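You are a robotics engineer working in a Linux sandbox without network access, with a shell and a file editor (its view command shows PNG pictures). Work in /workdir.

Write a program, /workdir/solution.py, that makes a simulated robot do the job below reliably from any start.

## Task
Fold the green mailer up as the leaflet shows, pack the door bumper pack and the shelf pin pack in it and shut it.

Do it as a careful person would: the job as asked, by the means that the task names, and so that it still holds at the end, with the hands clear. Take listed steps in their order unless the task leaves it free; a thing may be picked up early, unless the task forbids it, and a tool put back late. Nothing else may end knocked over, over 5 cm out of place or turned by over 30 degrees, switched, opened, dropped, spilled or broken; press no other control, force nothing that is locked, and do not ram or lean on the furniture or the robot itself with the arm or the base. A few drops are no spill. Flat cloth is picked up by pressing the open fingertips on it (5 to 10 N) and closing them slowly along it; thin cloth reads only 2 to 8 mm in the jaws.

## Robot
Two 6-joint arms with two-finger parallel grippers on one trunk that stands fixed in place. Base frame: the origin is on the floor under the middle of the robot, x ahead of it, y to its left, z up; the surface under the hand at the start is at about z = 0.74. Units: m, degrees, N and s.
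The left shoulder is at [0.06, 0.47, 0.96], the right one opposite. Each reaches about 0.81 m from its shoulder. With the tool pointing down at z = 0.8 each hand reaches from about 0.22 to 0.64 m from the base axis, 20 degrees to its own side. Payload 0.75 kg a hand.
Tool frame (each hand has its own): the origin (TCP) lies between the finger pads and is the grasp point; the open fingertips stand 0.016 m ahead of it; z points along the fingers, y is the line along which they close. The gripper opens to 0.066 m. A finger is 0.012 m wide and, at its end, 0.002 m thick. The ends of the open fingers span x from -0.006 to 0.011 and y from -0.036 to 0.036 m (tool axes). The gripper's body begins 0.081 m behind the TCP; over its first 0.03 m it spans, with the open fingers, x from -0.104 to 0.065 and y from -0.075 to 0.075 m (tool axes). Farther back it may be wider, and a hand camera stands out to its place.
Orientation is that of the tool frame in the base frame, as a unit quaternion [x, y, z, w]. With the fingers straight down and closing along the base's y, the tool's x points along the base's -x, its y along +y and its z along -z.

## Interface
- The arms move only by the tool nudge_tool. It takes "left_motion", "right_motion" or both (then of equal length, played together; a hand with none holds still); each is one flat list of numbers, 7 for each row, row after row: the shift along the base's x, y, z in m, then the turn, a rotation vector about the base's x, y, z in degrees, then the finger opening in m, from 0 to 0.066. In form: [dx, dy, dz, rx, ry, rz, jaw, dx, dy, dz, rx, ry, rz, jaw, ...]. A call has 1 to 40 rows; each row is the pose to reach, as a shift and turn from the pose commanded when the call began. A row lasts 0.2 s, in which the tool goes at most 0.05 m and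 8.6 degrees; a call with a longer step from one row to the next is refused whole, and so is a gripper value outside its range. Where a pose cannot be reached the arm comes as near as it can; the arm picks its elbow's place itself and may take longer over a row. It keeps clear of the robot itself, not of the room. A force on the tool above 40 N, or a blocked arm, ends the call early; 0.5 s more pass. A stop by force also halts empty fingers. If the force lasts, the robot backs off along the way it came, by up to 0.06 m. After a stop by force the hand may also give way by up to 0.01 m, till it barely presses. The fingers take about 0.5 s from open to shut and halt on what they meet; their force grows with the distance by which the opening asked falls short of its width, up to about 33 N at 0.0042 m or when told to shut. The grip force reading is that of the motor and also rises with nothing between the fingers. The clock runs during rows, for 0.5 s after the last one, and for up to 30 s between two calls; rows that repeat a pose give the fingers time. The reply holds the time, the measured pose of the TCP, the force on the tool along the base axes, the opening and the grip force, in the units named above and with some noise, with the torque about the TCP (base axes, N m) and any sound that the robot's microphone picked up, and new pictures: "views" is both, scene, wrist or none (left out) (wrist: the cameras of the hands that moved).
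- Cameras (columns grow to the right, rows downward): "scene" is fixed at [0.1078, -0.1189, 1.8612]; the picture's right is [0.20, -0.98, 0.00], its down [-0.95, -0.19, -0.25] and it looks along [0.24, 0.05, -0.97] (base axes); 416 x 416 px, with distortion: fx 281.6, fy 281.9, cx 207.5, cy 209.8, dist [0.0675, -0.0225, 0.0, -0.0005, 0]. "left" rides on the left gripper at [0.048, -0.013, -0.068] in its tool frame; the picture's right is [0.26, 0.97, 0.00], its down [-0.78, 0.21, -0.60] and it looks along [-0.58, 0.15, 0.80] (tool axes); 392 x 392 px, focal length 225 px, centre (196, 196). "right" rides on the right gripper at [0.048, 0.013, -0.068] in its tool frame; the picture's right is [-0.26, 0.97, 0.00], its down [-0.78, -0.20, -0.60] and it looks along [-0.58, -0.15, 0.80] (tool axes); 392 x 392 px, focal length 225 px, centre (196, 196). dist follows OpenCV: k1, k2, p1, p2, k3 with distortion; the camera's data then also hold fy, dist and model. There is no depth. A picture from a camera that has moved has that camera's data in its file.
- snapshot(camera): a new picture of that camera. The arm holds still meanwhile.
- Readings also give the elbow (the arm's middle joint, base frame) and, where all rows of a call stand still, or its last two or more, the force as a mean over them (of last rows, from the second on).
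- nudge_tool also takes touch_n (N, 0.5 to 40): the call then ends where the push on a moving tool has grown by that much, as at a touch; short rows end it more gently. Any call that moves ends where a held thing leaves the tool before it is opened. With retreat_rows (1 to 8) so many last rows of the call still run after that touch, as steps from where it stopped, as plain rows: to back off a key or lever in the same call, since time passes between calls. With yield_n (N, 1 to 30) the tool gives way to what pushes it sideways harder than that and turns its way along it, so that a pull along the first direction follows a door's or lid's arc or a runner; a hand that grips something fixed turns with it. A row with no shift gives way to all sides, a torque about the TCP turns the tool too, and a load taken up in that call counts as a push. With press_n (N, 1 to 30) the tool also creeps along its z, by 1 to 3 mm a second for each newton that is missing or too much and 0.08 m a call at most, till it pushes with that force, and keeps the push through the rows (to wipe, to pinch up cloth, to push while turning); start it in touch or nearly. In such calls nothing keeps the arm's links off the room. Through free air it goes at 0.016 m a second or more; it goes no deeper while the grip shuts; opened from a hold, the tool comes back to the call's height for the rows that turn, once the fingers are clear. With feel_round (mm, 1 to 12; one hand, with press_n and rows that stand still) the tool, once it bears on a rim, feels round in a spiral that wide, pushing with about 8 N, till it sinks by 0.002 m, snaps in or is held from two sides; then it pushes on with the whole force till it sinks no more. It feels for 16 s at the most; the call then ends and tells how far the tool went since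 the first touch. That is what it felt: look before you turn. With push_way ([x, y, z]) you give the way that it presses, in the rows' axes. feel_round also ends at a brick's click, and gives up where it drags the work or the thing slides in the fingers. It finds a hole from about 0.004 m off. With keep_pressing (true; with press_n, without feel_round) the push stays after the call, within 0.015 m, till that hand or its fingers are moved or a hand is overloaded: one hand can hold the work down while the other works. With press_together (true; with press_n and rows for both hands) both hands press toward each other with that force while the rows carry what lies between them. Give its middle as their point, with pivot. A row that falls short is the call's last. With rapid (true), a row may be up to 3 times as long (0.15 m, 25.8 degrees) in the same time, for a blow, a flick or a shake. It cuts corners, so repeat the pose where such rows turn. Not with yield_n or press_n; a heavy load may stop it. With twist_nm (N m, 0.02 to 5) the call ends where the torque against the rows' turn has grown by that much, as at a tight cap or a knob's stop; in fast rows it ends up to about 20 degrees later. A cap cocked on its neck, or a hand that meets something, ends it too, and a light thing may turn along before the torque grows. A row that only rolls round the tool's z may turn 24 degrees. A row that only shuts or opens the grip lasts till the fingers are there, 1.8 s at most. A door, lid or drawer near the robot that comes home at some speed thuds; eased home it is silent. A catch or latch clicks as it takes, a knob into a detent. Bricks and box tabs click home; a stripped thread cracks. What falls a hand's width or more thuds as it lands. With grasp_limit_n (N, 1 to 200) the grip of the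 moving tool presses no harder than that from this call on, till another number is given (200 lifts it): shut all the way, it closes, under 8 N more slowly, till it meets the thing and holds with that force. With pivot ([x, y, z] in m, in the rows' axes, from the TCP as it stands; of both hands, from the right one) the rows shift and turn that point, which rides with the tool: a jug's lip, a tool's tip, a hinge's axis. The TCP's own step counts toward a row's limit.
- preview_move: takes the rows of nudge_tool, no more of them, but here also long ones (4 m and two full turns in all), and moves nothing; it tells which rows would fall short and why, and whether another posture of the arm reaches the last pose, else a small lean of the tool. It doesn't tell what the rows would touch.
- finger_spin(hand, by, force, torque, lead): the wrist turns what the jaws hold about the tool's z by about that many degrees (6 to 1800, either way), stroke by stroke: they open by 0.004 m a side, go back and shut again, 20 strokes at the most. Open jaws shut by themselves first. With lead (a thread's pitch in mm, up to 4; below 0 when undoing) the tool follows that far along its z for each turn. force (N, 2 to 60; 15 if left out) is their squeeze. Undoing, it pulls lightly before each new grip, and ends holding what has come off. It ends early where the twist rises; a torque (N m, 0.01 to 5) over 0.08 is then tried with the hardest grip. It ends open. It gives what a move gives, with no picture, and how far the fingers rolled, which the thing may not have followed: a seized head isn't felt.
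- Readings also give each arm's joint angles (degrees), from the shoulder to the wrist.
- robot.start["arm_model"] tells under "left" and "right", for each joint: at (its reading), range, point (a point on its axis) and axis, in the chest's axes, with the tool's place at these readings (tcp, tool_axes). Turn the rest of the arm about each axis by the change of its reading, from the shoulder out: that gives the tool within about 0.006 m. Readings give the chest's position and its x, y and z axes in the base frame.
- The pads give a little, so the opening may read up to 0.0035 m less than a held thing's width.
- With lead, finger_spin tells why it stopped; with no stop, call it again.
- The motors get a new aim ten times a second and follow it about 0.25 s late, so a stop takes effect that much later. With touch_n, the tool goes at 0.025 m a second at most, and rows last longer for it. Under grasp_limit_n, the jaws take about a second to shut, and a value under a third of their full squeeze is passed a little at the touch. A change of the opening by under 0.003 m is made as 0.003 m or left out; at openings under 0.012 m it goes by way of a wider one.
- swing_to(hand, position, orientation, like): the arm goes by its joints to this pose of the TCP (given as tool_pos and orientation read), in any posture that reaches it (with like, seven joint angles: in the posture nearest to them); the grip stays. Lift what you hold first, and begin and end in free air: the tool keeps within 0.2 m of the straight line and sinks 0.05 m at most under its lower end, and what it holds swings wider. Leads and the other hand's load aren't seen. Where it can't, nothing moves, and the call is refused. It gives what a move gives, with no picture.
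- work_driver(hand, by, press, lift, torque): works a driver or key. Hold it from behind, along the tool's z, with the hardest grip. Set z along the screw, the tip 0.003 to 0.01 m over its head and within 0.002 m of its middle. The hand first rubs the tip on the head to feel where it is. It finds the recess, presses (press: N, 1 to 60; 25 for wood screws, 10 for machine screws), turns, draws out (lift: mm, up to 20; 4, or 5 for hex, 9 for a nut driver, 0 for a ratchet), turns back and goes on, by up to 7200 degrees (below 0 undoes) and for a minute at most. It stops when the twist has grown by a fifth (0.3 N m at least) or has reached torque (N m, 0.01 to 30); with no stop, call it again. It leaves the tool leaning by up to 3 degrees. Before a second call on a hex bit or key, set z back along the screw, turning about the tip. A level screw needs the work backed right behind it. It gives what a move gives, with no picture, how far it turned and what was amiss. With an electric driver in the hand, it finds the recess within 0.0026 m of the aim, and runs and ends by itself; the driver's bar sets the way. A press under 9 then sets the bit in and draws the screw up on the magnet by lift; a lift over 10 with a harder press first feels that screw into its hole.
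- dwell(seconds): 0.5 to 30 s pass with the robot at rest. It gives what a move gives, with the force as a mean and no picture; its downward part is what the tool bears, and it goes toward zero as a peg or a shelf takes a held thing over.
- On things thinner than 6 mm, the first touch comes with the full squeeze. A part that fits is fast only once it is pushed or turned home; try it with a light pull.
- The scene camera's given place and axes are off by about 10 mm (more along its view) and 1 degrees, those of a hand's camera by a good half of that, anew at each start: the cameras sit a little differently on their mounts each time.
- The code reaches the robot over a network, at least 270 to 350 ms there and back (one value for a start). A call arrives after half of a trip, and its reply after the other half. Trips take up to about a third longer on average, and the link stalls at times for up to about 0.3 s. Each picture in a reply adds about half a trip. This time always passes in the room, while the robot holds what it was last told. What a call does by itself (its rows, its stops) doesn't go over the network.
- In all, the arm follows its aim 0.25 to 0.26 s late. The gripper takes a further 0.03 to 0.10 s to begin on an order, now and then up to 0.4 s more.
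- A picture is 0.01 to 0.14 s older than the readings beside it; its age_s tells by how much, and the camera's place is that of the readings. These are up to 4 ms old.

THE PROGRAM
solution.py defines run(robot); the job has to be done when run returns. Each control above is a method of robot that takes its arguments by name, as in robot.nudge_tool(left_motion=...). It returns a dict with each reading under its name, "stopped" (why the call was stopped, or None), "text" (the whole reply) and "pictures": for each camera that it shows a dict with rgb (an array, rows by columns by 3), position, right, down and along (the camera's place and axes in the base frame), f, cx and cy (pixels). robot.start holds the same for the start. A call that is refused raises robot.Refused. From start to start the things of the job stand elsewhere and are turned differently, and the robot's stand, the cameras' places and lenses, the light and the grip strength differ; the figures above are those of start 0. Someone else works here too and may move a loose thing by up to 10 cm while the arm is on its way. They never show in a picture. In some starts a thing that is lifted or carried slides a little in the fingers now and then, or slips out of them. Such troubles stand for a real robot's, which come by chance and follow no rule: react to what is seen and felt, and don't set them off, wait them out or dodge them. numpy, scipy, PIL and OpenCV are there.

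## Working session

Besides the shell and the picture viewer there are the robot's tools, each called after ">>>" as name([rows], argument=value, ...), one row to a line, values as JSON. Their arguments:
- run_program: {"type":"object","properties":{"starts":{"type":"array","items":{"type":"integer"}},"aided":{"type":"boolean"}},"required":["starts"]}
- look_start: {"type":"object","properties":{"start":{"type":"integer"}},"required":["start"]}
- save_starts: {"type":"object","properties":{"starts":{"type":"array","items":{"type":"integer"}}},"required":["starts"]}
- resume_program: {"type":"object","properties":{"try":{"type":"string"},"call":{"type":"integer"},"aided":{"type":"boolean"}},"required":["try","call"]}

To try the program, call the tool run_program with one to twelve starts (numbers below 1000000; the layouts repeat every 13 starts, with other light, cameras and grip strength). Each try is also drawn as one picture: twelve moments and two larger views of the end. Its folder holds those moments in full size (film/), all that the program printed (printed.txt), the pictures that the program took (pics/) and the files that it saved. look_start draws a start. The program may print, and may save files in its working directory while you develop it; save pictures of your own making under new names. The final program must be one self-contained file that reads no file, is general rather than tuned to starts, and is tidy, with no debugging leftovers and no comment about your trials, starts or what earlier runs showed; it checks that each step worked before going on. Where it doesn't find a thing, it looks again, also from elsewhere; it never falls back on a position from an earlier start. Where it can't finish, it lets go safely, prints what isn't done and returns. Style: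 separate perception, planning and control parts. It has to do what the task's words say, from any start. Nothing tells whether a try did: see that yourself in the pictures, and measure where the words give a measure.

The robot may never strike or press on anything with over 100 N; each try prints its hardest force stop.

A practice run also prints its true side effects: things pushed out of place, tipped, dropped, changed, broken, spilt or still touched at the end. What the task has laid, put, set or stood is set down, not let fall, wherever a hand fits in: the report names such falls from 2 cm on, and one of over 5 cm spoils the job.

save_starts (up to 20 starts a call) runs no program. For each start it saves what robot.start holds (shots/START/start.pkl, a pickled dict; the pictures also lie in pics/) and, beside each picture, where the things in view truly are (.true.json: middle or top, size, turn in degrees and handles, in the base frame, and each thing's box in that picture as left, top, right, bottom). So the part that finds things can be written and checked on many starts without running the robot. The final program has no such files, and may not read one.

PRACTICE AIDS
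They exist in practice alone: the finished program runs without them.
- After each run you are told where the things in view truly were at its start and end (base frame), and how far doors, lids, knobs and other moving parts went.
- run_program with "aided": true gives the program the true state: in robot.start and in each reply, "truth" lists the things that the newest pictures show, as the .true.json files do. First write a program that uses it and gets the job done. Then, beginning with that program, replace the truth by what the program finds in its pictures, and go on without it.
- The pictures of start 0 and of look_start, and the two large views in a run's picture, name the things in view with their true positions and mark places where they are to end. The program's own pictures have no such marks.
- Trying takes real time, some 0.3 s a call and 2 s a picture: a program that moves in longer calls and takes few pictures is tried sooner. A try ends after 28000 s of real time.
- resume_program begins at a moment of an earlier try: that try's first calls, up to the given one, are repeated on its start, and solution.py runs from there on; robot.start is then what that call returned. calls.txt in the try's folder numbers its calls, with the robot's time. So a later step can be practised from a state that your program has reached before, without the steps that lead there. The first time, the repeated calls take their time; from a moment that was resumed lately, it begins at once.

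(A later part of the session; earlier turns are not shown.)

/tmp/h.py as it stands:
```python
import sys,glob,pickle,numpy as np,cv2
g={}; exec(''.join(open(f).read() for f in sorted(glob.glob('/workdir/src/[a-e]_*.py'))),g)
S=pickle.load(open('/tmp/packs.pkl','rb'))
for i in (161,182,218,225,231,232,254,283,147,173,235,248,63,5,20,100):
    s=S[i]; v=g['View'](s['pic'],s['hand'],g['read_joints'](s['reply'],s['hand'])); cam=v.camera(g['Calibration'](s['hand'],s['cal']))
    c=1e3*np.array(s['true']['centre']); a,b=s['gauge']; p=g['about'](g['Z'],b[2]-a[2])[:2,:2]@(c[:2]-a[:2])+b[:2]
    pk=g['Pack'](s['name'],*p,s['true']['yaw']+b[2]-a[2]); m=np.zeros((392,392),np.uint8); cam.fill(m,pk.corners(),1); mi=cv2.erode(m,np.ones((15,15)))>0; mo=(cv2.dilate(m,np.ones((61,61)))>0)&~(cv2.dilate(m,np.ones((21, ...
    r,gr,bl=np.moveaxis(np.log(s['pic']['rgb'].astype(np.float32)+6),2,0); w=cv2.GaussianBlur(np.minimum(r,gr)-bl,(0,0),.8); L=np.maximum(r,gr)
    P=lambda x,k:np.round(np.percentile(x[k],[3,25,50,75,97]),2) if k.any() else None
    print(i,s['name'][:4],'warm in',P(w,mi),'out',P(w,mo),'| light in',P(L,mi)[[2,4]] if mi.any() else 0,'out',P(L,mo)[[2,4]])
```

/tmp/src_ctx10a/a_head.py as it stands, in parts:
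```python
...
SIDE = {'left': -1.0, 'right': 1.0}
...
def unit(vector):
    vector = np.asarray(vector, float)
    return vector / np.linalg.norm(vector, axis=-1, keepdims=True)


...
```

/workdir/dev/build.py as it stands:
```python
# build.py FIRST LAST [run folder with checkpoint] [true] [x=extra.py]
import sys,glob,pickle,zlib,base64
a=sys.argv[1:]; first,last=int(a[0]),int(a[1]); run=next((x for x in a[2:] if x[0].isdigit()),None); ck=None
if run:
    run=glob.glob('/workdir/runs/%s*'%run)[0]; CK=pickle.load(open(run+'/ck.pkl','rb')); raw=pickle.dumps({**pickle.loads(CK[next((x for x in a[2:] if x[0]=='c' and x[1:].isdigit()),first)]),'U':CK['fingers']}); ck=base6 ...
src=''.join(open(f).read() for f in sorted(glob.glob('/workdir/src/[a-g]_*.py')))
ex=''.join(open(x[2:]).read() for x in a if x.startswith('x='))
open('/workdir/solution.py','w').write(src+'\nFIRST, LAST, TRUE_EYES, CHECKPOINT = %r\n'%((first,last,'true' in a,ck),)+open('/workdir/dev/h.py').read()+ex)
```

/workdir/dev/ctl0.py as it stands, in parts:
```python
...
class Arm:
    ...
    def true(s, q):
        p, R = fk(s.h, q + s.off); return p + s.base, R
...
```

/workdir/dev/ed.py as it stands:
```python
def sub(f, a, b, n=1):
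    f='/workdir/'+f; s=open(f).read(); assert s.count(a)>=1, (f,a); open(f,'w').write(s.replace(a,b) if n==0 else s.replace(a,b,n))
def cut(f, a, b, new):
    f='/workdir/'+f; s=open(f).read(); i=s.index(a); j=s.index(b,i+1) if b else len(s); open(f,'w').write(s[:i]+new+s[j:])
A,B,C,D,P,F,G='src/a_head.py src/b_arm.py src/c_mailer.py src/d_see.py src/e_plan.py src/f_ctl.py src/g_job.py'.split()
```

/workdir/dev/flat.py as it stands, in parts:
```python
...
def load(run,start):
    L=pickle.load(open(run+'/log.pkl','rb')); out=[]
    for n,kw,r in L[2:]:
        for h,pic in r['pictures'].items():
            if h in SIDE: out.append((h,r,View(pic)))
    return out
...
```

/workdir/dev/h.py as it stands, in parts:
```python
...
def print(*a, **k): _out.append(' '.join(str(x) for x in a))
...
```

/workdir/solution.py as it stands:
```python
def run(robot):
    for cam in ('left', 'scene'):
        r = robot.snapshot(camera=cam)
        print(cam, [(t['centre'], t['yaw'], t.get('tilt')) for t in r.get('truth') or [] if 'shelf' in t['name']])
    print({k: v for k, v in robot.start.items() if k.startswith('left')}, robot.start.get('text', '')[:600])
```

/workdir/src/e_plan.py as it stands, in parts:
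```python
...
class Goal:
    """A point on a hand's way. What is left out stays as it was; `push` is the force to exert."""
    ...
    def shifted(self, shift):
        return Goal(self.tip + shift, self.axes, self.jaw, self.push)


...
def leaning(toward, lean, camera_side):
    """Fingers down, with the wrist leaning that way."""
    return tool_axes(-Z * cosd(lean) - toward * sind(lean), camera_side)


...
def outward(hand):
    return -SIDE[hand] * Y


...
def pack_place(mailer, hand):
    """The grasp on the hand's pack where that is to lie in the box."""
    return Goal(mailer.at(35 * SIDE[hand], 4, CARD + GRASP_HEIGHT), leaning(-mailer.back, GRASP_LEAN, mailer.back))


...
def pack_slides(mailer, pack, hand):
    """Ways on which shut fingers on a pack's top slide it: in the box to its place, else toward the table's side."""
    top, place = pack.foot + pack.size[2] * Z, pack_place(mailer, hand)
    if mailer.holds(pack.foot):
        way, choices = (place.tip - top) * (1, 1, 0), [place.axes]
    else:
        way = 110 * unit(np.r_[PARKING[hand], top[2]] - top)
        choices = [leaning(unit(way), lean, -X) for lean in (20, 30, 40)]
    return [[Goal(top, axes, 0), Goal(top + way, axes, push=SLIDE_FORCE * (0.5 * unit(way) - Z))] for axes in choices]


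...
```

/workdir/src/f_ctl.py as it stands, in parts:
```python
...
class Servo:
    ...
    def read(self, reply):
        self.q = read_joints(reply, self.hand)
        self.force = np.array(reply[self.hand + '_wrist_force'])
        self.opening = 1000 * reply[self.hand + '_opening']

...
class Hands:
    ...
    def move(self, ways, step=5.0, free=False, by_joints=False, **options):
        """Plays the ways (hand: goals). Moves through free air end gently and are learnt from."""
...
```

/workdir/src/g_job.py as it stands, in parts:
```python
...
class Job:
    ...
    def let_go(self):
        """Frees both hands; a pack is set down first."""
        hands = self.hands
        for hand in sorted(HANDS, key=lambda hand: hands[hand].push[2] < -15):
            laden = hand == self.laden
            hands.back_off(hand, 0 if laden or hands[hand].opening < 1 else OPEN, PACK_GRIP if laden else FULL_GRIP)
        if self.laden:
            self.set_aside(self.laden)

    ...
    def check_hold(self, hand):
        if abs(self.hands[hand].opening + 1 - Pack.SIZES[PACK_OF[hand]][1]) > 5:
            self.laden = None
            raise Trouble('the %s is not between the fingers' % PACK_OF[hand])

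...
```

>>> resume_program(try="065_start109", call=37, aided=true)

```text
start 109: the program ran to its end; ended at 120 s after 2 calls; force stops 0; side effects: none; picture: runs/067_start109/film.png
truly, at the start (base frame, m): green mailer middle [0.369, 0.166, 0.741], turned -81.0 degrees; door bumper pack middle [0.478, -0.191, 0.749], turned 8.0 degrees; green mailer inside top [0.373, 0.167, 0.743], turned -81.0 degrees; shelf pin pack middle [0.604, 0.399, 0.749], turned -91.0 degrees; green mailer right front ear middle [0.296, 0.025, 0.741], turned to -0.0 degrees (shut 90.0, open 0.0); green mailer right wall top middle [0.396, -0.001, 0.741], turned to 0.0 degrees (shut 90.0, open 0.0); green mailer right inner wall middle [0.401, -0.035, 0.741], turned to 0.0 degrees (shut 90.0, open 0.0); green mailer right outer wall middle [0.39, 0.033, 0.741], turned to 0.0 degrees (shut 90.0, open 0.0); green mailer left back ear middle [0.442, 0.308, 0.741], turned to 0.0 degrees (shut 90.0, open 0.0); green mailer left outer wall middle [0.347, 0.3, 0.741], turned to 0.0 degrees (shut 90.0, open 0.0); green mailer left wall top middle [0.342, 0.334, 0.741], turned to 0.0 degrees (shut 90.0, open 0.0); green mailer left inner wall middle [0.337, 0.368, 0.741], turned to 0.0 degrees (shut 90.0, open 0.0); green mailer front wall middle [0.275, 0.151, 0.741], turned to 0.0 degrees (shut 90.0, open 0.0); green mailer left front ear middle [0.255, 0.279, 0.741], turned to -0.0 degrees (shut 90.0, open 0.0); green mailer left lid wing middle [0.539, 0.311, 0.741], turned to 0.0 degrees (shut 90.0, open 0.0); green mailer back wall middle [0.463, 0.182, 0.741], turned to -0.0 degrees (shut 90.0, open 0.0)
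truly, at the end (base frame, m): green mailer middle [0.369, 0.166, 0.741], turned -81.0 degrees; door bumper pack middle [0.478, -0.191, 0.749], turned 8.0 degrees; green mailer inside top [0.373, 0.167, 0.743], turned -81.0 degrees; shelf pin pack middle [0.665, 0.406, 0.749], turned -89.0 degrees; green mailer left lid wing middle [0.539, 0.311, 0.741], turned to 0.0 degrees (shut 90.0, open 0.0); green mailer left back ear middle [0.442, 0.308, 0.741], turned to 0.0 degrees (shut 90.0, open 0.0); green mailer tuck flap middle [0.645, 0.211, 0.741], turned to -0.0 degrees (shut 90.0, open 0.0); green mailer lid middle [0.556, 0.196, 0.741], turned to -0.0 degrees (shut 90.0, open 0.0); green mailer back wall middle [0.463, 0.182, 0.741], turned to -0.0 degrees (shut 90.0, open 0.0); green mailer left inner wall middle [0.337, 0.368, 0.741], turned to 0.0 degrees (shut 90.0, open 0.0); green mailer left wall top middle [0.342, 0.334, 0.741], turned to 0.0 degrees (shut 90.0, open 0.0); green mailer left outer wall middle [0.347, 0.3, 0.741], turned to 0.0 degrees (shut 90.0, open 0.0); green mailer right wall top middle [0.396, -0.001, 0.741], turned to 0.0 degrees (shut 90.0, open 0.0); green mailer right outer wall middle [0.39, 0.033, 0.741], turned to 0.0 degrees (shut 90.0, open 0.0); green mailer right inner wall middle [0.401, -0.035, 0.741], turned to 0.0 degrees (shut 90.0, open 0.0); green mailer right front ear middle [0.296, 0.025, 0.741], turned to -0.0 degrees (shut 90.0, open 0.0)
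truly, parts that move: green mailer right front ear turns from 90 (shut) to 0 (open) degrees: -0 at the start, -0 to -0 on the way, -0 at the end; green mailer right wall top turns from 90 (shut) to 0 (open) degrees: 0 at the start, 0 to 0 on the way, 0 at the end; green mailer right inner wall turns from 90 (shut) to 0 (open) degrees: 0 at the start, 0 to 0 on the way, 0 at the end; green mailer right outer wall turns from 90 (shut) to 0 (open) degrees: 0 at the start, 0 to 0 on the way, 0 at the end; green mailer left back ear turns from 90 (shut) to 0 (open) degrees: 0 at the start, 0 to 0 on the way, 0 at the end; green mailer left outer wall turns from 90 (shut) to 0 (open) degrees: 0 at the start, 0 to 0 on the way, 0 at the end; green mailer left wall top turns from 90 (shut) to 0 (open) degrees: 0 at the start, 0 to 0 on the way, 0 at the end; green mailer left inner wall turns from 90 (shut) to 0 (open) degrees: 0 at the start, 0 to 0 on the way, 0 at the end
left [([0.665, 0.406, 0.749], -89.0, 0)]
scene [([0.665, 0.406, 0.749], -89.0, 0)]
{'left_tool_pos': [0.6049, 0.3972, 0.7794], 'left_orientation': [0.719, 0.689, 0.065, -0.057], 'left_wrist_force': [0.8, -0.6, 1.5], 'left_ft_torque': [-0.02, 0.06, 0.02], 'left_opening': 0.066, 'left_grip_force': 0.0, 'left_joint angles': [11.2, 53.1, 0.0, 59.8, -10.6, 68.5, -77.3], 'left_elbow': [0.3302, 0.417, 1.093], "left joints allow a turn about the tool's z of": [90.0, -250.0]} time: 118.5
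left_tool_pos: [0.6049, 0.3972, 0.7794]
left_orientation: [0.719, 0.689, 0.065, -0.057]
left_wrist_force: [0.8, -0.6, 1.5]
left_ft_torque: [-0.02, 0.06, 0.02]
left_opening: 0.066
left_grip_force: 0.0
left_joint angles: [11.2, 53.1, 0.0, 59.8, -10.6, 68.5, -77.3]
left_elbow: [0.3302, 0.417, 1.093]
right_tool_pos: [0.3765, 0.0077, 1.031]
right_orientation: [-0.036, 0.96, 0.251, -0.118]
right_wrist_force: [2.4, 1.7, 0.2]
right_ft_torque: [-0.02, 0.0, -0.01]
right_opening: 0.066
right_grip_force: 0.0
right_joint angles: [46.4, 38.1, 0.0, 44.0, 30.3, 86.7, 43.3]
right_elbow: [0.2199, -0
```

```bash
cd /workdir && python3 dev/build.py 0 1
```

```text
(no output)
```

>>> resume_program(try="065_start109", call=51, aided=true)

```text
start 109: the program ran to its end; ended at 357 s after 70 calls; force stops 0; side effects: none; picture: runs/068_start109/film.png
truly, at the start (base frame, m): green mailer middle [0.369, 0.166, 0.741], turned -81.0 degrees; door bumper pack middle [0.478, -0.191, 0.749], turned 8.0 degrees; green mailer inside top [0.373, 0.167, 0.743], turned -81.0 degrees; shelf pin pack middle [0.604, 0.399, 0.749], turned -91.0 degrees; green mailer right front ear middle [0.296, 0.025, 0.741], turned to -0.0 degrees (shut 90.0, open 0.0); green mailer right wall top middle [0.396, -0.001, 0.741], turned to 0.0 degrees (shut 90.0, open 0.0); green mailer right inner wall middle [0.401, -0.035, 0.741], turned to 0.0 degrees (shut 90.0, open 0.0); green mailer right outer wall middle [0.39, 0.033, 0.741], turned to 0.0 degrees (shut 90.0, open 0.0); green mailer left back ear middle [0.442, 0.308, 0.741], turned to 0.0 degrees (shut 90.0, open 0.0); green mailer left outer wall middle [0.347, 0.3, 0.741], turned to 0.0 degrees (shut 90.0, open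 0.0); green mailer left wall top middle [0.342, 0.334, 0.741], turned to 0.0 degrees (shut 90.0, open 0.0); green mailer left inner wall middle [0.337, 0.368, 0.741], turned to 0.0 degrees (shut 90.0, open 0.0); green mailer front wall middle [0.275, 0.151, 0.741], turned to 0.0 degrees (shut 90.0, open 0.0); green mailer left front ear middle [0.255, 0.279, 0.741], turned to -0.0 degrees (shut 90.0, open 0.0); green mailer left lid wing middle [0.539, 0.311, 0.741], turned to 0.0 degrees (shut 90.0, open 0.0); green mailer back wall middle [0.463, 0.182, 0.741], turned to -0.0 degrees (shut 90.0, open 0.0)
truly, at the end (base frame, m): green mailer middle [0.369, 0.166, 0.741], turned -81.0 degrees; door bumper pack middle [0.359, -0.376, 0.749], turned -1.0 degrees; green mailer inside top [0.373, 0.167, 0.743], turned -81.0 degrees; shelf pin pack middle [0.339, 0.451, 0.749], turned 0.0 degrees; green mailer left front ear middle [0.255, 0.279, 0.741], turned to -0.0 degrees (shut 90.0, open 0.0); green mailer left wall top middle [0.342, 0.334, 0.741], turned to 0.0 degrees (shut 90.0, open 0.0); green mailer left outer wall middle [0.347, 0.3, 0.741], turned to 0.0 degrees (shut 90.0, open 0.0); green mailer left inner wall middle [0.337, 0.368, 0.741], turned to 0.0 degrees (shut 90.0, open 0.0); green mailer right wall top middle [0.396, -0.001, 0.741], turned to 0.0 degrees (shut 90.0, open 0.0); green mailer right outer wall middle [0.39, 0.033, 0.741], turned to 0.0 degrees (shut 90.0, open 0.0); green mailer right inner wall middle [0.401, -0.035, 0.741], turned to 0.0 degrees (shut 90.0, open 0.0); green mailer right front ear middle [0.296, 0.025, 0.741], turned to -0.0 degrees (shut 90.0, open 0.0); green mailer right back ear middle [0.482, 0.054, 0.741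], turned to 0.0 degrees (shut 90.0, open 0.0); green mailer front wall middle [0.275, 0.151, 0.741], turned to 0.0 degrees (shut 90.0, open 0.0); green mailer left back ear middle [0.442, 0.308, 0.741], turned to 0.0 degrees (shut 90.0, open 0.0); green mailer back wall middle [0.463, 0.182, 0.741], turned to -0.0 degrees (shut 90.0, open 0.0)
truly, parts that move: green mailer right front ear turns from 90 (shut) to 0 (open) degrees: -0 at the start, -0 to -0 on the way, -0 at the end; green mailer right wall top turns from 90 (shut) to 0 (open) degrees: 0 at the start, 0 to 0 on the way, 0 at the end; green mailer right inner wall turns from 90 (shut) to 0 (open) degrees: 0 at the start, 0 to 0 on the way, 0 at the end; green mailer right outer wall turns from 90 (shut) to 0 (open) degrees: 0 at the start, 0 to 0 on the way, 0 at the end; green mailer left back ear turns from 90 (shut) to 0 (open) degrees: 0 at the start, 0 to 0 on the way, 0 at the end; green mailer left outer wall turns from 90 (shut) to 0 (open) degrees: 0 at the start, 0 to 0 on the way, 0 at the end; green mailer left wall top turns from 90 (shut) to 0 (open) degrees: 0 at the start, 0 to 0 on the way, 0 at the end; green mailer left inner wall turns from 90 (shut) to 0 (open) degrees: 0 at the start, 0 to 0 on the way, 0 at the end
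```

```bash
cd /workdir && cat runs/068_start109/out.txt | cut -c1-260
```

```text
== step 0 find the mailer call 0 t 154
30 S2 @368 166 -80.9  | mf0.02 e-0.8 -0.0 -0.1 
cal [ -0.1   0.2  -0.3   0.1   0.7   1.8   0.7  -0.6   0.8   2.6  -4.6 -10.1  -0.   -0.3  -0.1] [ 0.3  0.2  0.2 -1.2 -0.1  1.9 -0.7  0.6  1.8  5.6 -1.1  0.8 -0.3 -0.1  0.1] @368 166 -80.9  [(array([664.4, 405.7]), 93), (array([ 477.3, -191. ]), 8)]
== step 1 clear the packs away call 30 t 251
32 PACK shelf true [666. 406. 749.] -89.0 0 seen (array([664., 407.]), 91)
40 PACK shelf true [557. 419. 749.] -88.0 0 seen (array([555., 419.]), 91)
42 PACK shelf true [557. 419. 749.] -88.0 0 seen (array([556., 420.]), 92)
54 S2 @368 166 -80.8  | mf0.02 e-0.2 0.1 0.0 
56 PACK door  true [ 478. -191.  749.] 8.0 0 seen (array([ 477., -192.]), 8)
58 PACK door  true [ 478. -191.  749.] 8.0 0 seen (array([ 477., -192.]), 8)
70 S2 @368 166 -80.9  | mf0.02 e-0.1 -0.0 -0.0 
== end call 70 t 355
```

```bash
cd /workdir; cat /tmp/cov.py; python3 - <<'EOF'
import json,glob
for s in range(13):
    out={}
    for f in glob.glob('/workdir/shots/%d/pics/*.true.json'%s):
        d=json.load(open(f))
        d=d if isinstance(d,list) else d.get('things',d)
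        for t in d:
            if t['name'] in('green mailer','door bumper pack','shelf pin pack'): out[t['name']]=([round(1e3*x) for x in t['centre'][:2]],t['yaw'])
    print(s,out)
EOF
```

```text
import sys,glob,pickle,numpy as np
g={}; exec(''.join(open(f).read() for f in sorted(glob.glob('/workdir/src/[a-f]_*.py'))),g)
class R: start=pickle.load(open('/workdir/shots/0/start.pkl','rb'))
H=g['Hands'](R); m=g['Mailer'](300,0,-90)
def ok(h,c,a):
    try: H.reachable(h,c,a); return True
    except g['Trouble']: return False
for h,ys in (('left',range(60,621,40)),('right',range(-60,-561,-40))):
    print(h, list(range(150,741,30)))
    for y in ys:
        s=''
        for x in range(150,741,30):
            P=[g['Pack'](g['PACK_OF'][h],x,y,a) for a in range(0,180,30)]; n=sum(ok(h,g['pack_grasps'](p,h),70) for p in P)
            s+=' %s%s%s'%('.' if n==6 else n,'s' if ok(h,g['pack_slides'](m,P[0],h),100) else '-','v' if ok(h,g['close_ups'](h,P[0].foot,g['CLOSE']),0) else '-')
        print('%5d'%y,s)
0 {'green mailer': ([355, 28], -66.0), 'door bumper pack': ([400, -295], 178.0), 'shelf pin pack': ([365, 353], 111.0)}
1 {'green mailer': ([271, 39], -101.0), 'door bumper pack': ([370, -211], 131.0), 'shelf pin pack': ([575, 235], -8.0)}
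2 {'green mailer': ([391, 169], -59.0), 'door bumper pack': ([458, -232], -157.0), 'shelf pin pack': ([522, 496], 164.0)}
3 {'green mailer': ([320, -81], -81.0), 'door bumper pack': ([381, -388], 30.0), 'shelf pin pack': ([485, 216], -20.0)}
4 {'green mailer': ([334, 38], -94.0), 'door bumper pack': ([454, -210], 110.0), 'shelf pin pack': ([480, 357], -172.0)}
5 {'green mailer': ([369, 166], -81.0), 'door bumper pack': ([478, -191], 8.0), 'shelf pin pack': ([604, 399], -91.0)}
6 {'green mailer': ([291, -11], -106.0), 'door bumper pack': ([417, -334], 32.0), 'shelf pin pack': ([580, 253], -43.0)}
7 {'green mailer': ([292, 19], -62.0), 'door bumper pack': ([235, -256], -99.0), 'shelf pin pack': ([267, 354], -77.0)}
8 {'green mailer': ([278, -66], -101.0), 'door bumper pack': ([350, -409], -67.0), 'shelf pin pack': ([407, 286], 27.0)}
9 {'green mailer': ([320, 9], -112.0), 'door bumper pack': ([571, -246], -29.0), 'shelf pin pack': ([293, 286], 86.0)}
10 {'green mailer': ([310, 55], -121.0), 'door bumper pack': ([472, -249], 162.0), 'shelf pin pack': ([410, 408], 9.0)}
11 {'green mailer': ([310, 31], -73.0), 'door bumper pack': ([371, -308], -1.0), 'shelf pin pack': ([350, 303], 130.0)}
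12 {'green mailer': ([407, -4], -32.0), 'door bumper pack': ([409, -289], 160.0), 'shelf pin pack': ([522, 384], -52.0)}
```

```bash
cd /workdir && python3 - <<'EOF'
exec(open('/workdir/dev/ed.py').read())
sub(P,"""        choices = [leaning(unit(way), lean, -X) for lean in (20, 30, 40)]""",
"""        choices = [leaning(toward, lean, camera) for lean in (20, 30, 40) for toward in (unit(way), X)
                   for camera in (-X, outward(hand), -outward(hand), X)]""")
EOF
timeout 550 python3 /tmp/cov.py
```

```text
left [150, 180, 210, 240, 270, 300, 330, 360, 390, 420, 450, 480, 510, 540, 570, 600, 630, 660, 690, 720]
   60  0sv 0sv 3sv .sv .sv .sv .sv .sv .sv .sv .sv .sv 3sv 0sv 0sv 0sv 0-v 0-v 0-v 0-v
  100  0sv 0sv 3sv .sv .sv .sv .sv .sv .sv .sv .sv .sv .sv 2sv 0sv 0sv 0sv 0-v 0-v 0-v
  140  0sv 0sv 3sv .sv .sv .sv .sv .sv .sv .sv .sv .sv 5sv 4sv 2sv 0sv 0sv 0sv 0-v 0-v
  180  0sv 0sv 3sv .sv .sv .sv .sv .sv .sv .sv .sv .sv .sv .sv 5sv 1sv 0sv 0sv 0sv 0-v
  220  0sv 0sv 3sv .sv .sv .sv .sv .sv .sv .sv .sv .sv .sv .sv .sv 5sv 0sv 0sv 0sv 0sv
  260  0sv 0sv 3sv .sv .sv .sv .sv .sv .sv .sv .sv .sv .sv .sv .sv .sv 3sv 0sv 0sv 0sv
  300  0sv 0sv 3sv .sv .sv .sv .sv .sv .sv .sv .sv .sv .sv .sv .sv .sv 4sv 0sv 0sv 0sv
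  340  0sv 0sv 3sv .sv .sv .sv .sv .sv .sv .sv .sv .sv .sv .sv .sv .sv .sv 2sv 0sv 0sv
  380  0sv 0sv 3sv .sv .sv .sv .sv .sv .sv .sv .sv .sv .sv .sv .sv .sv .sv 2sv 0sv 0sv
  420  0sv 0sv 3sv .sv .sv .sv .sv .sv .sv .sv .sv .sv .sv .sv .sv .sv 5sv 2sv 0sv 0sv
  460  0sv 0sv 3sv .sv .sv .sv .sv .sv .sv .sv .sv .sv .sv .sv .sv .sv 5sv 2sv 0sv 0sv
  500  0sv 0sv 3sv .sv .sv .sv .sv .sv .sv .sv .sv .sv .sv .sv .sv .sv 5sv 2sv 0sv 0sv
  540  0sv 0sv 3sv .sv .sv .sv .sv .sv .sv .sv .sv .sv .sv .sv .sv .sv 5sv 2sv 0sv 0sv
  580  0sv 0sv 3sv .sv .sv .sv .sv .sv .sv .sv .sv .sv .sv .sv .sv .sv .sv 2sv 0sv 0sv
  620  0sv 0sv 3sv .sv .sv .sv .sv .sv .sv .sv .sv .sv .sv .sv .sv .sv 4sv 0sv 0sv 0sv
right [150, 180, 210, 240, 270, 300, 330, 360, 390, 420, 450, 480, 510, 540, 570, 600, 630, 660, 690, 720]
  -60  0sv 0sv 3sv .sv .sv .sv .sv .sv .sv .sv .sv .sv 3sv 0sv 0sv 0sv 0sv 0-v 0-v 0-v
 -100  0sv 0sv 3sv .sv .sv .sv .sv .sv .sv .sv .sv .sv .sv 2sv 0sv 0sv 0sv 0sv 0-v 0-v
 -140  0sv 0sv 3sv .sv .sv .sv .sv .sv .sv .sv .sv .sv 5sv 4sv 2sv 0sv 0sv 0sv 0-v 0-v
 -180  0sv 0sv 3sv .sv .sv .sv .sv .sv .sv .sv .sv .sv .sv .sv 5sv 1sv 0sv 0sv 0-v 0-v
 -220  0sv 0sv 3sv .sv .sv .sv .sv .sv .sv .sv .sv .sv .sv .sv .sv 5sv 0sv 0sv 0sv 0-v
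 -260  0sv 0sv 3sv .sv .sv .sv .sv .sv .sv .sv .sv .sv .sv .sv .sv .sv 3sv 0sv 0sv 0-v
 -300  0sv 0sv 3sv .sv .sv .sv .sv .sv .sv .sv .sv .sv .sv .sv .sv .sv 4sv 0sv 0sv 0sv
 -340  0sv 0sv 3sv .sv .sv .sv .sv .sv .sv .sv .sv .sv .sv .sv .sv .sv .sv 2sv 0sv 0sv
 -380  0sv 0sv 3sv .sv .sv .sv .sv .sv .sv .sv .sv .sv .sv .sv .sv .sv .sv 2sv 0sv 0sv
 -420  0sv 0sv 3sv .sv .sv .sv .sv .sv .sv .sv .sv .sv .sv .sv .sv .sv 5sv 2sv 0sv 0sv
 -460  0sv 0sv 3sv .sv .sv .sv .sv .sv .sv .sv .sv .sv .sv .sv .sv .sv 5sv 2sv 0sv 0sv
 -500  0sv 0sv 3sv .sv .sv .sv .sv .sv .sv .sv .sv .sv .sv .sv .sv .sv 5sv 2sv 0sv 0sv
 -540  0sv 0sv 3sv .sv .sv .sv .sv .sv .sv .sv .sv .sv .sv .sv .sv .sv 5sv 2sv 0sv 0sv
```

```bash
cd /workdir && python3 - <<'EOF'
exec(open('/workdir/dev/ed.py').read())
sub(P,"""        choices = [leaning(toward, lean, camera) for lean in (20, 30, 40) for toward in (unit(way), X)
                   for camera in (-X, outward(hand), -outward(hand), X)]""",
"""        choices = [leaning(toward, lean, camera) for camera in (-X, outward(hand), -outward(hand))
                   for toward in (unit(way), X) for lean in (20, 30, 40)]""")
EOF
timeout 550 python3 /tmp/cov.py | cut -c1-30 | awk 'NR%3==0'; for f in runs/06[0135]_*/out.txt runs/065_*/printed.txt; do if grep -q -i "Backing off" $f; then echo $f; grep -E "Backing off|== step (1|2|11|12) " $f | cut -c1-150; fi; done; grep -l "left the tool" runs/06[0135]_*/calls.txt
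```

```text
  100  0sv 0sv 3sv .sv .sv .sv
  220  0sv 0sv 3sv .sv .sv .sv
  340  0sv 0sv 3sv .sv .sv .sv
  460  0sv 0sv 3sv .sv .sv .sv
  580  0sv 0sv 3sv .sv .sv .sv
  -60  0sv 0sv 3sv .sv .sv .sv
 -180  0sv 0sv 3sv .sv .sv .sv
 -300  0sv 0sv 3sv .sv .sv .sv
 -420  0sv 0sv 3sv .sv .sv .sv
 -540  0sv 0sv 3sv .sv .sv .sv
runs/060_start39/out.txt
== step 1 clear the packs away call 30 t 95
Backing off, as the shelf pin pack is not between the fingers
== step 2 bring the blank within reach call 79 t 207
== step 11 put the packs in call 427 t 1295
== step 12 shut the lid call 478 t 1421
runs/060_start40/out.txt
== step 1 clear the packs away call 30 t 99
== step 2 bring the blank within reach call 62 t 188
Backing off, as a move was cut short: out of reach
== step 11 put the packs in call 410 t 1329
== step 12 shut the lid call 461 t 1458
runs/060_start42/out.txt
== step 1 clear the packs away call 30 t 98
== step 2 bring the blank within reach call 45 t 141
Backing off, as the left inner does not come off the table
== step 11 put the packs in call 410 t 1290
== step 12 shut the lid call 461 t 1416
runs/060_start51/out.txt
== step 1 clear the packs away call 30 t 94
== step 2 bring the blank within reach call 60 t 170
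Backing off, as the card is not between the fingers
runs/061_start51/out.txt
== step 1 clear the packs away call 30 t 95
== step 2 bring the blank within reach call 60 t 171
Backing off, as the left inner does not come off the table
Backing off, as a move was cut short: stopped in row 3 (right hand): the force on the tool passed its limit at 40 N (the readings are from after the s
runs/061_start52/out.txt
== step 1 clear the packs away call 30 t 96
== step 2 bring the blank within reach call 60 t 164
Backing off, as the right inner does not come off the table
== step 11 put the packs in call 456 t 1361
Backing off, as the shelf pin pack is not between the fingers
== step 12 shut the lid call 531 t 1538
runs/061_start56/out.txt
== step 1 clear the packs away call 30 t 94
== step 2 bring the blank within reach call 60 t 170
Backing off, as the right inner does not come off the table
== step 11 put the packs in call 454 t 1373
== step 12 shut the lid call 505 t 1499
runs/061_start57/out.txt
== step 1 clear the packs away call 30 t 96
== step 2 bring the blank within reach call 61 t 183
Backing off, as a move was refused: row 1 steps farther than a row can; nothing moved
== step 11 put the packs in call 411 t 1279
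Backing off, as the shelf pin pack is not between the fingers
== step 12 shut the lid call 492 t 1477
runs/061_start59/out.txt
== step 1 clear the packs away call 30 t 95
== step 2 bring the blank within reach call 60 t 171
== step 11 put the packs in call 396 t 1227
Backing off, as a move was cut short: stopped in row 5 (left hand): the force on the tool passed its limit at 43 N (the readings are from after the st
== step 12 shut the lid call 469 t 1392
runs/061_start62/out.txt
== step 1 clear the packs away call 30 t 97
== step 2 bring the blank within reach call 60 t 168
Backing off, as the left inner does not come off the table
== step 11 put the packs in call 443 t 1359
== step 12 shut the lid call 494 t 1485
runs/063_start51/out.txt
== step 1 clear the packs away call 30 t 94
Backing off, as the door bumper pack is no longer where it was
Backing off, as the door bumper pack is no longer where it was
Backing off, as the door bumper pack is no longer where it was
Backing off, as the door bumper pack is no longer where it was
Backing off, as the door bumper pack is no longer where it was
Backing off, as the door bumper pack is no longer where it was
runs/063_start53/out.txt
== step 1 clear the packs away call 30 t 97
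== step 2 bring the blank within reach call 64 t 188
Backing off, as the left inner does not come off the table
== step 11 put the packs in call 451 t 1387
== step 12 shut the lid call 504 t 1516
runs/063_start65/out.txt
== step 1 clear the packs away call 30 t 96
Backing off, as the door bumper pack is no longer where it was
== step 2 bring the blank within reach call 77 t 196
== step 11 put the packs in call 413 t 1260
== step 12 shut the lid call 466 t 1388
runs/063_start68/out.txt
== step 1 clear the packs away call 30 t 98
== step 2 bring the blank within reach call 46 t 142
== step 11 put the packs in call 384 t 1213
Backing off, as the shelf pin pack is not between the fingers
== step 12 shut the lid call 465 t 1399
runs/063_start69/out.txt
== step 1 clear the packs away call 30 t 95
Backing off, as the shelf pin pack is not between the fingers
== step 2 bring the blank within reach call 87 t 229
== step 11 put the packs in call 421 t 1295
== step 12 shut the lid call 474 t 1423
runs/063_start70/out.txt
== step 1 clear the packs away call 30 t 97
Backing off, as the door bumper pack is no longer where it was
== step 2 bring the blank within reach call 80 t 218
== step 11 put the packs in call 406 t 1285
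== step 12 shut the lid call 459 t 1417
runs/065_start109/printed.txt
Backing off, as the shelf pin pack is not between the fingers
Backing off, as the left hand cannot reach [665. 407. 745.]
Backing off, as the left hand cannot reach [665. 407. 745.]
Backing off, as the left hand cannot reach [664. 407. 745.]
Backing off, as the left hand cannot reach [665. 407. 745.]
Backing off, as the left hand cannot reach [664. 407. 745.]
runs/065_start111/printed.txt
Backing off, as the left inner does not come off the table
runs/065_start113/printed.txt
Backing off, as the shelf pin pack is not between the fingers
Backing off, as the shelf pin pack is not between the fingers
```

```bash
cd /workdir && for r in 061_start52 061_start57 061_start59 063_start68; do echo $r; sed -n '/== step 11/,/== step 12/p' runs/$r/out.txt | cut -c1-170; done; ls runs | grep 063
```

```text
061_start52
== step 11 put the packs in call 456 t 1361
458 PACK shelf true [341. 451. 749.] -180.0 0 seen (array([339., 446.]), -2)
468 S2 @350 -8 -84.9 front=90 back=89 lid=-34 tuck=71 lt=90.0 lw=91 rt=90.0 rw=92 | mf0.06 e0.2 -0.5 -0.0 lt+9 li-9 rt+9 ri-9
470 PACK shelf true [341. 451. 749.] -180.0 0 seen (array([342., 451.]), 0)
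Backing off, as the shelf pin pack is not between the fingers
490 S2 @350 -8 -84.9 front=90 back=89 lid=-34 tuck=71 lt=90.0 lw=91 rt=90.0 rw=92 | mf0.06 e0.1 -0.4 -0.1 lt+9 li-9 rt+9 ri-9
492 PACK shelf true [353. 437. 749.] 174.0 0 seen (array([344., 434.]), 150)
494 PACK shelf true [353. 437. 749.] 174.0 0 seen (array([353., 437.]), 174)
509 S2 @350 -8 -84.9 front=90 back=89 lid=-34 tuck=71 lt=90.0 lw=91 rt=90.0 rw=92 | mf0.07 e0.0 -0.5 -0.1 lt+9 li-9 rt+9 ri-9
511 PACK shelf true [354.  28. 752.] 5.0 0 seen (array([352.,  26.]), 4)
513 PACK door  true [ 364. -373.  749.] -180.0 0 seen (array([ 360., -356.]), 10)
515 PACK door  true [ 364. -373.  749.] -180.0 0 seen (array([ 362., -375.]), 0)
529 S2 @351 -8 -84.9 front=90 back=89 lid=-34 tuck=71 lt=90.0 lw=91 rt=90.0 rw=92 | mf0.08 e0.3 -0.5 -0.1 lt+9 li-9 rt+9 ri-9
531 PACK door  true [361. -39. 752.] 5.0 0 seen (array([359., -42.]), 5)
== step 12 shut the lid call 531 t 1538
061_start57
== step 11 put the packs in call 411 t 1279
413 PACK shelf true [341. 452. 749.] 0.0 0 seen (array([341., 446.]), 0)
423 S2 @353 -10 -85.1 front=90 back=89 lid=-33 tuck=71 lt=90.0 lw=92 rt=90.0 rw=92 | mf0.10 e0.6 -0.4 0.1 lt+9 li-9 rt+10 ri-9
425 PACK shelf true [341. 452. 749.] 0.0 0 seen (array([341., 452.]), -1)
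   sound 433  [0.0, 0.0, 1.0]] heard: thud stops so far: 1, the hard
Backing off, as the shelf pin pack is not between the fingers
448 S2 @353 -9 -85.2 front=90 back=89 lid=-33 tuck=71 lt=90.0 lw=92 rt=90.0 rw=92 | mf0.10 e0.6 -0.3 -0.1 lt+9 li-9 rt+10 ri-9
450 PACK shelf true [322. 139. 749.] -175.0 0 seen (array([322., 138.]), 5)
452 PACK shelf true [322. 139. 749.] -175.0 0 seen None
455 PACK shelf true [322. 139. 749.] -175.0 0 seen (array([323., 138.]), 4)
470 S2 @349 -18 -87.5 front=90 back=89 lid=-31 tuck=71 lt=90.0 lw=92 rt=90.0 rw=92 | mf0.11 e1.0 -0.6 0.2 lt+9 li-8 rt+10 ri-9
472 PACK shelf true [357.  31. 752.] 4.0 0 seen (array([358.,  30.]), 3)
474 PACK door  true [ 363. -374.  749.] 1.0 0 seen (array([ 367., -360.]), 2)
476 PACK door  true [ 363. -374.  749.] 1.0 0 seen (array([ 363., -375.]), 1)
490 S2 @349 -18 -87.7 front=90 back=89 lid=-31 tuck=71 lt=90.0 lw=92 rt=90.0 rw=91 | mf0.14 e0.8 -0.5 0.1 lt+9 li-8 rt+10 ri-9
492 PACK door  true [360. -52. 752.] -178.0 0 seen (array([360., -53.]), 2)
== step 12 shut the lid call 492 t 1477
061_start59
== step 11 put the packs in call 396 t 1227
398 PACK shelf true [341. 448. 749.] 0.0 0 seen (array([342., 443.]), -1)
408 S2 @352 -8 -85.1 front=90 back=89 lid=-36 tuck=72 lt=90.0 lw=91 rt=90.0 rw=89 | mf0.05 e-2.1 -0.2 0.7 lt+7 li-6 rt+7 ri-7
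410 PACK shelf true [341. 448. 749.] 0.0 0 seen (array([339., 450.]), 0)
Backing off, as a move was cut short: stopped in row 5 (left hand): the force on the tool passed its limit at 43 N (the readings are from after the stop); the commanded p
426 S2 @352 -8 -85.1 front=90 back=89 lid=-35 tuck=71 lt=90.0 lw=91 rt=90.0 rw=89 | mf0.06 e-1.8 -0.2 0.7 lt+7 li-6 rt+7 ri-7
428 PACK shelf true [379. 409. 749.] -6.0 0 seen (array([378., 404.]), -4)
430 PACK shelf true [379. 409. 749.] -6.0 0 seen (array([376., 412.]), 175)
432 PACK shelf true [379. 409. 749.] -6.0 0 seen (array([376., 412.]), -6)
447 S2 @352 -8 -85.1 front=90 back=89 lid=-36 tuck=72 lt=90.0 lw=91 rt=90.0 rw=89 | mf0.06 e-2.1 -0.3 0.6 lt+7 li-6 rt+7 ri-7
449 PACK shelf true [352.  23. 752.] -176.0 0 seen (array([353.,  25.]), 4)
451 PACK door  true [ 360. -377.  749.] -180.0 0 seen (array([ 359., -370.]), 11)
453 PACK door  true [ 360. -377.  749.] -180.0 0 seen (array([ 361., -376.]), 0)
467 S2 @352 -8 -85.1 front=90 back=89 lid=-36 tuck=72 lt=90.0 lw=91 rt=90.0 rw=89 | mf0.07 e-1.9 -0.4 0.6 lt+7 li-6 rt+7 ri-7
469 PACK door  true [358. -43. 752.] 5.0 0 seen (array([359., -42.]), 5)
== step 12 shut the lid call 469 t 1392
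063_start68
== step 11 put the packs in call 384 t 1213
386 PACK shelf true [328. 450. 749.] 0.0 0 seen (array([336., 445.]), -1)
396 S2 @353 -9 -85.5 front=90 back=89 lid=-36 tuck=71 lt=90.0 lw=94 rt=90.0 rw=93 | mf0.05 e-0.9 0.5 -0.1 lt+8 li-7 rt+12 ri-11
398 PACK shelf true [328. 450. 749.] 0.0 0 seen (array([336., 450.]), 0)
400 PACK shelf true [328. 450. 749.] 0.0 0 seen (array([336., 450.]), 0)
Backing off, as the shelf pin pack is not between the fingers
419 S2 @353 -9 -85.5 front=90 back=89 lid=-36 tuck=71 lt=90.0 lw=94 rt=90.0 rw=93 | mf0.05 e-0.9 0.5 -0.1 lt+8 li-7 rt+12 ri-11
421 PACK shelf true [338. 241. 749.] -145.0 0 seen (array([344., 240.]), 36)
423 PACK shelf true [338. 241. 749.] -145.0 0 seen None
426 PACK shelf true [338. 241. 749.] -145.0 0 seen (array([345., 241.]), 35)
428 PACK shelf true [338. 241. 749.] -145.0 0 seen (array([345., 241.]), 35)
442 S2 @353 -9 -85.5 front=90 back=89 lid=-35 tuck=71 lt=90.0 lw=94 rt=90.0 rw=93 | mf0.05 e-1.0 0.4 -0.1 lt+8 li-7 rt+12 ri-11
444 PACK shelf true [352.  25. 752.] 4.0 0 seen (array([358.,  25.]), 4)
446 PACK door  true [ 381. -388.  749.] 30.0 0 seen (array([ 383., -387.]), 25)
448 PACK door  true [ 381. -388.  749.] 30.0 0 seen (array([ 387., -388.]), 30)
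450 PACK door  true [ 381. -388.  749.] 30.0 0 seen (array([ 386., -389.]), 30)
463 S2 @353 -9 -85.5 front=90 back=89 lid=-35 tuck=71 lt=90.0 lw=94 rt=90.0 rw=93 | mf0.06 e-1.0 0.3 -0.1 lt+8 li-7 rt+12 ri-11
465 PACK door  true [354. -44. 752.] -175.0 0 seen (array([359., -44.]), 3)
== step 12 shut the lid call 465 t 1399
063_start27
063_start51
063_start53
063_start59
063_start63
063_start64
063_start65
063_start66
063_start67
063_start68
063_start69
063_start70
```

```bash
cd /workdir && python3 - <<'EOF'
exec(open('/workdir/dev/ed.py').read())
sub(G,'''        hands = self.hands
        hands.move({hand: [goal.shifted(8 * Z)]}, 15, free=True)
        self.check_hold(hand)
''','''        hands = self.hands
        self.check_hold(hand)
        hands.move({hand: [goal.shifted(8 * Z)]}, 15, free=True)
        self.check_hold(hand)
''')
EOF
cat > dev/e31.py <<'EOF'

_route = pack_route; _drops = dict(DROPS)
def pack_route(mailer, hand):
    way = _route(mailer, hand)
    if hand not in _drops: return way
    r = _drops.pop(hand); g = pack_place(mailer, hand).shifted(mailer.way(r * SIDE[hand], -26, 84))
    print('DROP', hand, r)
    return way[:2] + [g, Goal(), Goal(jaw=64), Goal(), Goal(), Goal(), Goal(jaw=0), Goal(), Goal(), Goal()] + way[2:]
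EOF
cat > dev/dr.sh <<'EOF'
# dr.sh left_r right_r [run]
cd /workdir; echo "
DROPS = {k: v for k, v in (('left', $1), ('right', $2)) if v is not None}" > /tmp/drops.py; python3 dev/build.py 11 ${4:-11} ${3:-063_start67} x=/tmp/drops.py x=dev/e31.py
EOF
sh dev/dr.sh 85 45
```

```text
resume 063_start67 call 382
```

>>> resume_program(try="063_start67", call=382, aided=true)

```text
start 67: the program ran to its end; ended at 1597 s after 163 calls; force stops 0; side effects: spares right side is still touched; picture: runs/069_start67/film.png
truly, at the start (base frame, m): green mailer middle [0.391, 0.169, 0.741], turned -59.0 degrees; door bumper pack middle [0.458, -0.232, 0.749], turned -157.0 degrees; green mailer inside top [0.394, 0.171, 0.743], turned -59.0 degrees; shelf pin pack middle [0.522, 0.496, 0.749], turned 164.0 degrees; green mailer left back ear middle [0.404, 0.328, 0.741], turned to 0.0 degrees (shut 90.0, open 0.0); green mailer left outer wall middle [0.321, 0.284, 0.741], turned to 0.0 degrees (shut 90.0, open 0.0); green mailer left wall top middle [0.302, 0.314, 0.741], turned to 0.0 degrees (shut 90.0, open 0.0); green mailer left inner wall middle [0.285, 0.343, 0.741], turned to 0.0 degrees (shut 90.0, open 0.0); green mailer left lid wing middle [0.493, 0.367, 0.741], turned to 0.0 degrees (shut 90.0, open 0.0); green mailer back wall middle [0.473, 0.219, 0.741], turned to -0.0 degrees (shut 90.0, open 0.0); green mailer lid middle [0.553, 0.268, 0.741], turned to -0.0 degrees (shut 90.0, open 0.0); green mailer left front ear middle [0.243, 0.229, 0.741], turned to -0.0 degrees (shut 90.0, open 0.0); green mailer right front ear middle [0.378, 0.01, 0.741], turned to -0.0 degrees (shut 90.0, open 0.0); green mailer front wall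 middle [0.31, 0.119, 0.741], turned to 0.0 degrees (shut 90.0, open 0.0); green mailer tuck flap middle [0.63, 0.315, 0.741], turned to -0.0 degrees (shut 90.0, open 0.0); green mailer right back ear middle [0.538, 0.108, 0.741], turned to 0.0 degrees (shut 90.0, open 0.0)
truly, at the end (base frame, m): green mailer middle [0.27, -0.029, 0.741], turned -109.0 degrees; door bumper pack middle [0.211, -0.077, 0.786], turned -15.0 degrees; green mailer inside top [0.274, -0.031, 0.743], turned -109.0 degrees; shelf pin pack middle [0.291, 0.003, 0.752], turned 160.0 degrees; green mailer right lid wing middle [0.318, -0.143, 0.87], turned to 90.3 degrees (shut 90.0, open 0.0); green mailer tuck flap middle [0.385, -0.069, 0.93], turned to 66.9 degrees (shut 90.0, open 0.0); green mailer lid middle [0.365, -0.062, 0.855], turned to -35.0 degrees (shut 90.0, open 0.0); green mailer right wall top middle [0.237, -0.124, 0.805], turned to 83.2 degrees (shut 90.0, open 0.0); green mailer left wall top middle [0.303, 0.065, 0.805], turned to 81.2 degrees (shut 90.0, open 0.0); green mailer left lid wing middle [0.377, 0.03, 0.87], turned to 91.6 degrees (shut 90.0, open 0.0); green mailer left front ear middle [0.269, 0.077, 0.772], turned to 89.6 degrees (shut 90.0, open 0.0); green mailer left inner wall middle [0.301, 0.062, 0.775], turned to 98.1 degrees (shut 90.0, open 0.0); green mailer left outer wall middle [0.304, 0.069, 0.773], turned to 89.6 degrees (shut 90.0, open 0.0); green mailer right outer wall middle [0.236, -0.127, 0.773], turned to 89.6 degrees (shut 90.0, open 0.0); green mailer right inner wall middle [0.239, -0.121, 0.774], turned to 96.1 degrees (shut 90.0, open 0.0); green mailer front wall middle [0.209, -0.008, 0.773], turned to 89.3 degrees (shut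 90.0, open 0.0)
truly, parts that move: green mailer left back ear turns from 90 (shut) to 0 (open) degrees: 0 at the start, -40.7 to 148.8 on the way, 89.6 at the end; green mailer left outer wall turns from 90 (shut) to 0 (open) degrees: 0 at the start, 0 to 90.4 on the way, 89.6 at the end; green mailer left wall top turns from 90 (shut) to 0 (open) degrees: 0 at the start, 0 to 98 on the way, 81.2 at the end; green mailer left inner wall turns from 90 (shut) to 0 (open) degrees: 0 at the start, -0.1 to 115.9 on the way, 98.1 at the end; green mailer left lid wing turns from 90 (shut) to 0 (open) degrees: 0 at the start, -9.8 to 155.5 on the way, 91.6 at the end; green mailer back wall turns from 90 (shut) to 0 (open) degrees: -0 at the start, -0.1 to 106 on the way, 89.7 at the end; green mailer lid turns from 90 (shut) to 0 (open) degrees: -0 at the start, -61.3 to -0 on the way, -35 at the end; green mailer left front ear turns from 90 (shut) to 0 (open) degrees: -0 at the start, -47.8 to 150.6 on the way, 89.6 at the end
```

```bash
cd /workdir && cat runs/069_start67/out.txt | cut -c1-200
```

```text
== step 11 put the packs in call 382 t 1197
384 PACK shelf true [522. 496. 749.] 164.0 0 seen (array([514., 496.]), 166)
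394 S2 @352 -8 -84.4 front=90 back=89 lid=-34 tuck=70 lt=90.0 lw=92 rt=90.0 rw=92 | mf0.14 e-0.2 -0.7 -0.2 lt+9 li-8 rt+7 ri-6
396 PACK shelf true [522. 496. 749.] 164.0 0 seen (array([518., 498.]), 164)
398 PACK shelf true [522. 496. 749.] 164.0 0 seen (array([518., 498.]), 164)
DROP left 85
Backing off, as the shelf pin pack is not between the fingers
417 S2 @352 -8 -84.4 front=90 back=89 lid=-34 tuck=71 lt=90.0 lw=92 rt=90.0 rw=92 | mf0.15 e-0.4 -0.6 -0.2 lt+9 li-8 rt+7 ri-6
419 PACK shelf true [319. 189. 775.] 5.0 0 seen (array([312., 141.]), 7)
421 PACK shelf true [319. 189. 775.] 5.0 0 seen None
424 PACK shelf true [319. 189. 775.] 5.0 0 seen (array([312., 139.]), 6)
432 PACK shelf true [325. 247. 749.] 6.0 180 seen (array([322., 248.]), 6)
434 PACK shelf true [325. 247. 749.] 6.0 180 seen (array([322., 248.]), 6)
448 S2 @352 -8 -84.4 front=90 back=89 lid=-34 tuck=71 lt=90.0 lw=92 rt=90.0 rw=92 | mf0.16 e-0.4 -0.3 -0.3 lt+9 li-8 rt+7 ri-6
450 PACK shelf true [357.  27. 752.] -176.0 180 seen (array([357.,  28.]), 5)
452 PACK door  true [ 351. -377.  749.] 179.0 0 seen (array([ 351., -372.]), 0)
454 PACK door  true [ 351. -377.  749.] 179.0 0 seen (array([ 354., -376.]), 0)
456 PACK door  true [ 351. -377.  749.] 179.0 0 seen (array([ 354., -376.]), 0)
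DROP right 45
Backing off, as the door bumper pack is not between the fingers
473 S2 @352 -8 -84.3 front=90 back=89 lid=-34 tuck=71 lt=90.0 lw=92 rt=90.0 rw=92 | mf0.19 e-0.4 -0.4 -0.2 lt+9 li-8 rt+7 ri-6
475 PACK door  true [343. -79. 789.] 6.0 52 seen (array([ 356., -100.]), 90)
477 PACK door  true [343. -79. 789.] 6.0 52 seen (array([341., -66.]), 167)
486 S2 @334 -25 -88.8 front=90 back=89 lid=-33 tuck=71 lt=90.0 lw=92 rt=90.0 rw=92 | mf0.18 e-0.2 -0.9 -0.2 lt+9 li-8 rt+7 ri-6
488 PACK door  true [314. -95. 790.] 2.0 54 seen (array([ 323., -115.]), 87)
490 PACK door  true [314. -95. 790.] 2.0 54 seen (array([312., -81.]), 156)
499 S2 @314 -37 -93.6 front=90 back=89 lid=-32 tuck=70 lt=90.0 lw=91 rt=90.0 rw=92 | mf0.17 e-0.5 -0.4 -0.1 lt+9 li-8 rt+7 ri-6
501 PACK door  true [ 275. -104.  784.] -2.0 52 seen (array([273., -94.]), 131)
503 PACK door  true [ 275. -104.  784.] -2.0 52 seen (array([278., -94.]), 153)
512 S2 @299 -37 -99.9 front=90 back=89 lid=-32 tuck=70 lt=90.0 lw=91 rt=90.0 rw=90 | mf0.17 e-0.9 -0.6 -0.2 lt+9 li-8 rt+7 ri-6
514 PACK door  true [247. -96. 786.] -10.0 58 seen (array([245., -82.]), 118)
516 PACK door  true [247. -96. 786.] -10.0 58 seen (array([248., -85.]), 118)
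525 S2 @279 -35 -107.6 front=90 back=89 lid=-35 tuck=66 lt=90.0 lw=91 rt=90.0 rw=91 | mf0.16 e-0.9 -0.4 -0.1 lt+9 li-8 rt+7 ri-6
527 PACK door  true [218. -87. 787.] -18.0 61 seen (array([206., -70.]), 142)
529 PACK door  true [218. -87. 787.] -18.0 61 seen (array([213., -70.]), 133)
Backing off, as a move was cut short: out of reach
543 S2 @270 -30 -108.0 front=90 back=89 lid=-33 tuck=66 lt=90.0 lw=91 rt=90.0 rw=90 | mf0.16 e-0.1 -0.6 0.4 lt+9 li-8 rt+7 ri-6
545 PACK door  true [211. -77. 786.] -15.0 58 seen (array([208., -64.]), 119)
1921, in run < 1475, in pack < 1301, in achieve <run_path>.Trouble: it did not work in 6 tries
```

```bash
cd /workdir && cat dev/pics.py; python3 dev/pics.py 069_start67 416 417 421 424 472 473 475 477 544 545
```

```text
# pics.py RUN n[:cam] ... [s=scale] [c=cols] [z=half width of the crop round the fingertips]
import sys
exec(open('/workdir/dev/chk.py').read())
run=glob.glob('/workdir/runs/%s*'%sys.argv[1])[0]; L=pickle.load(open(run+'/log.pkl','rb')); o=dict(a.split('=') for a in sys.argv[2:] if '=' in a); ims=[]
for a in sys.argv[2:]:
    if '=' in a: continue
    for n,kw,r,i in L:
        if i==int(a):
            for h,p in r['pictures'].items():
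                im=p['rgb'][...,::-1]; im=im if h=='scene' else im[::-1,::-1]; z=int(o.get('z',0))
                if h=='scene': im=im[110:290,110:290] if 'full' not in o else im
                elif z: im=im[196-z:196+z,196-z:196+z]
                im=cv2.resize(im,(392,392),interpolation=cv2.INTER_CUBIC); cv2.putText(im,'%d %s'%(i,h),(3,14),0,.5,(0,0,255),1); ims.append(im)
sheet(ims,int(o.get('c',min(4,len(ims)))),float(o.get('s',.8)))
```

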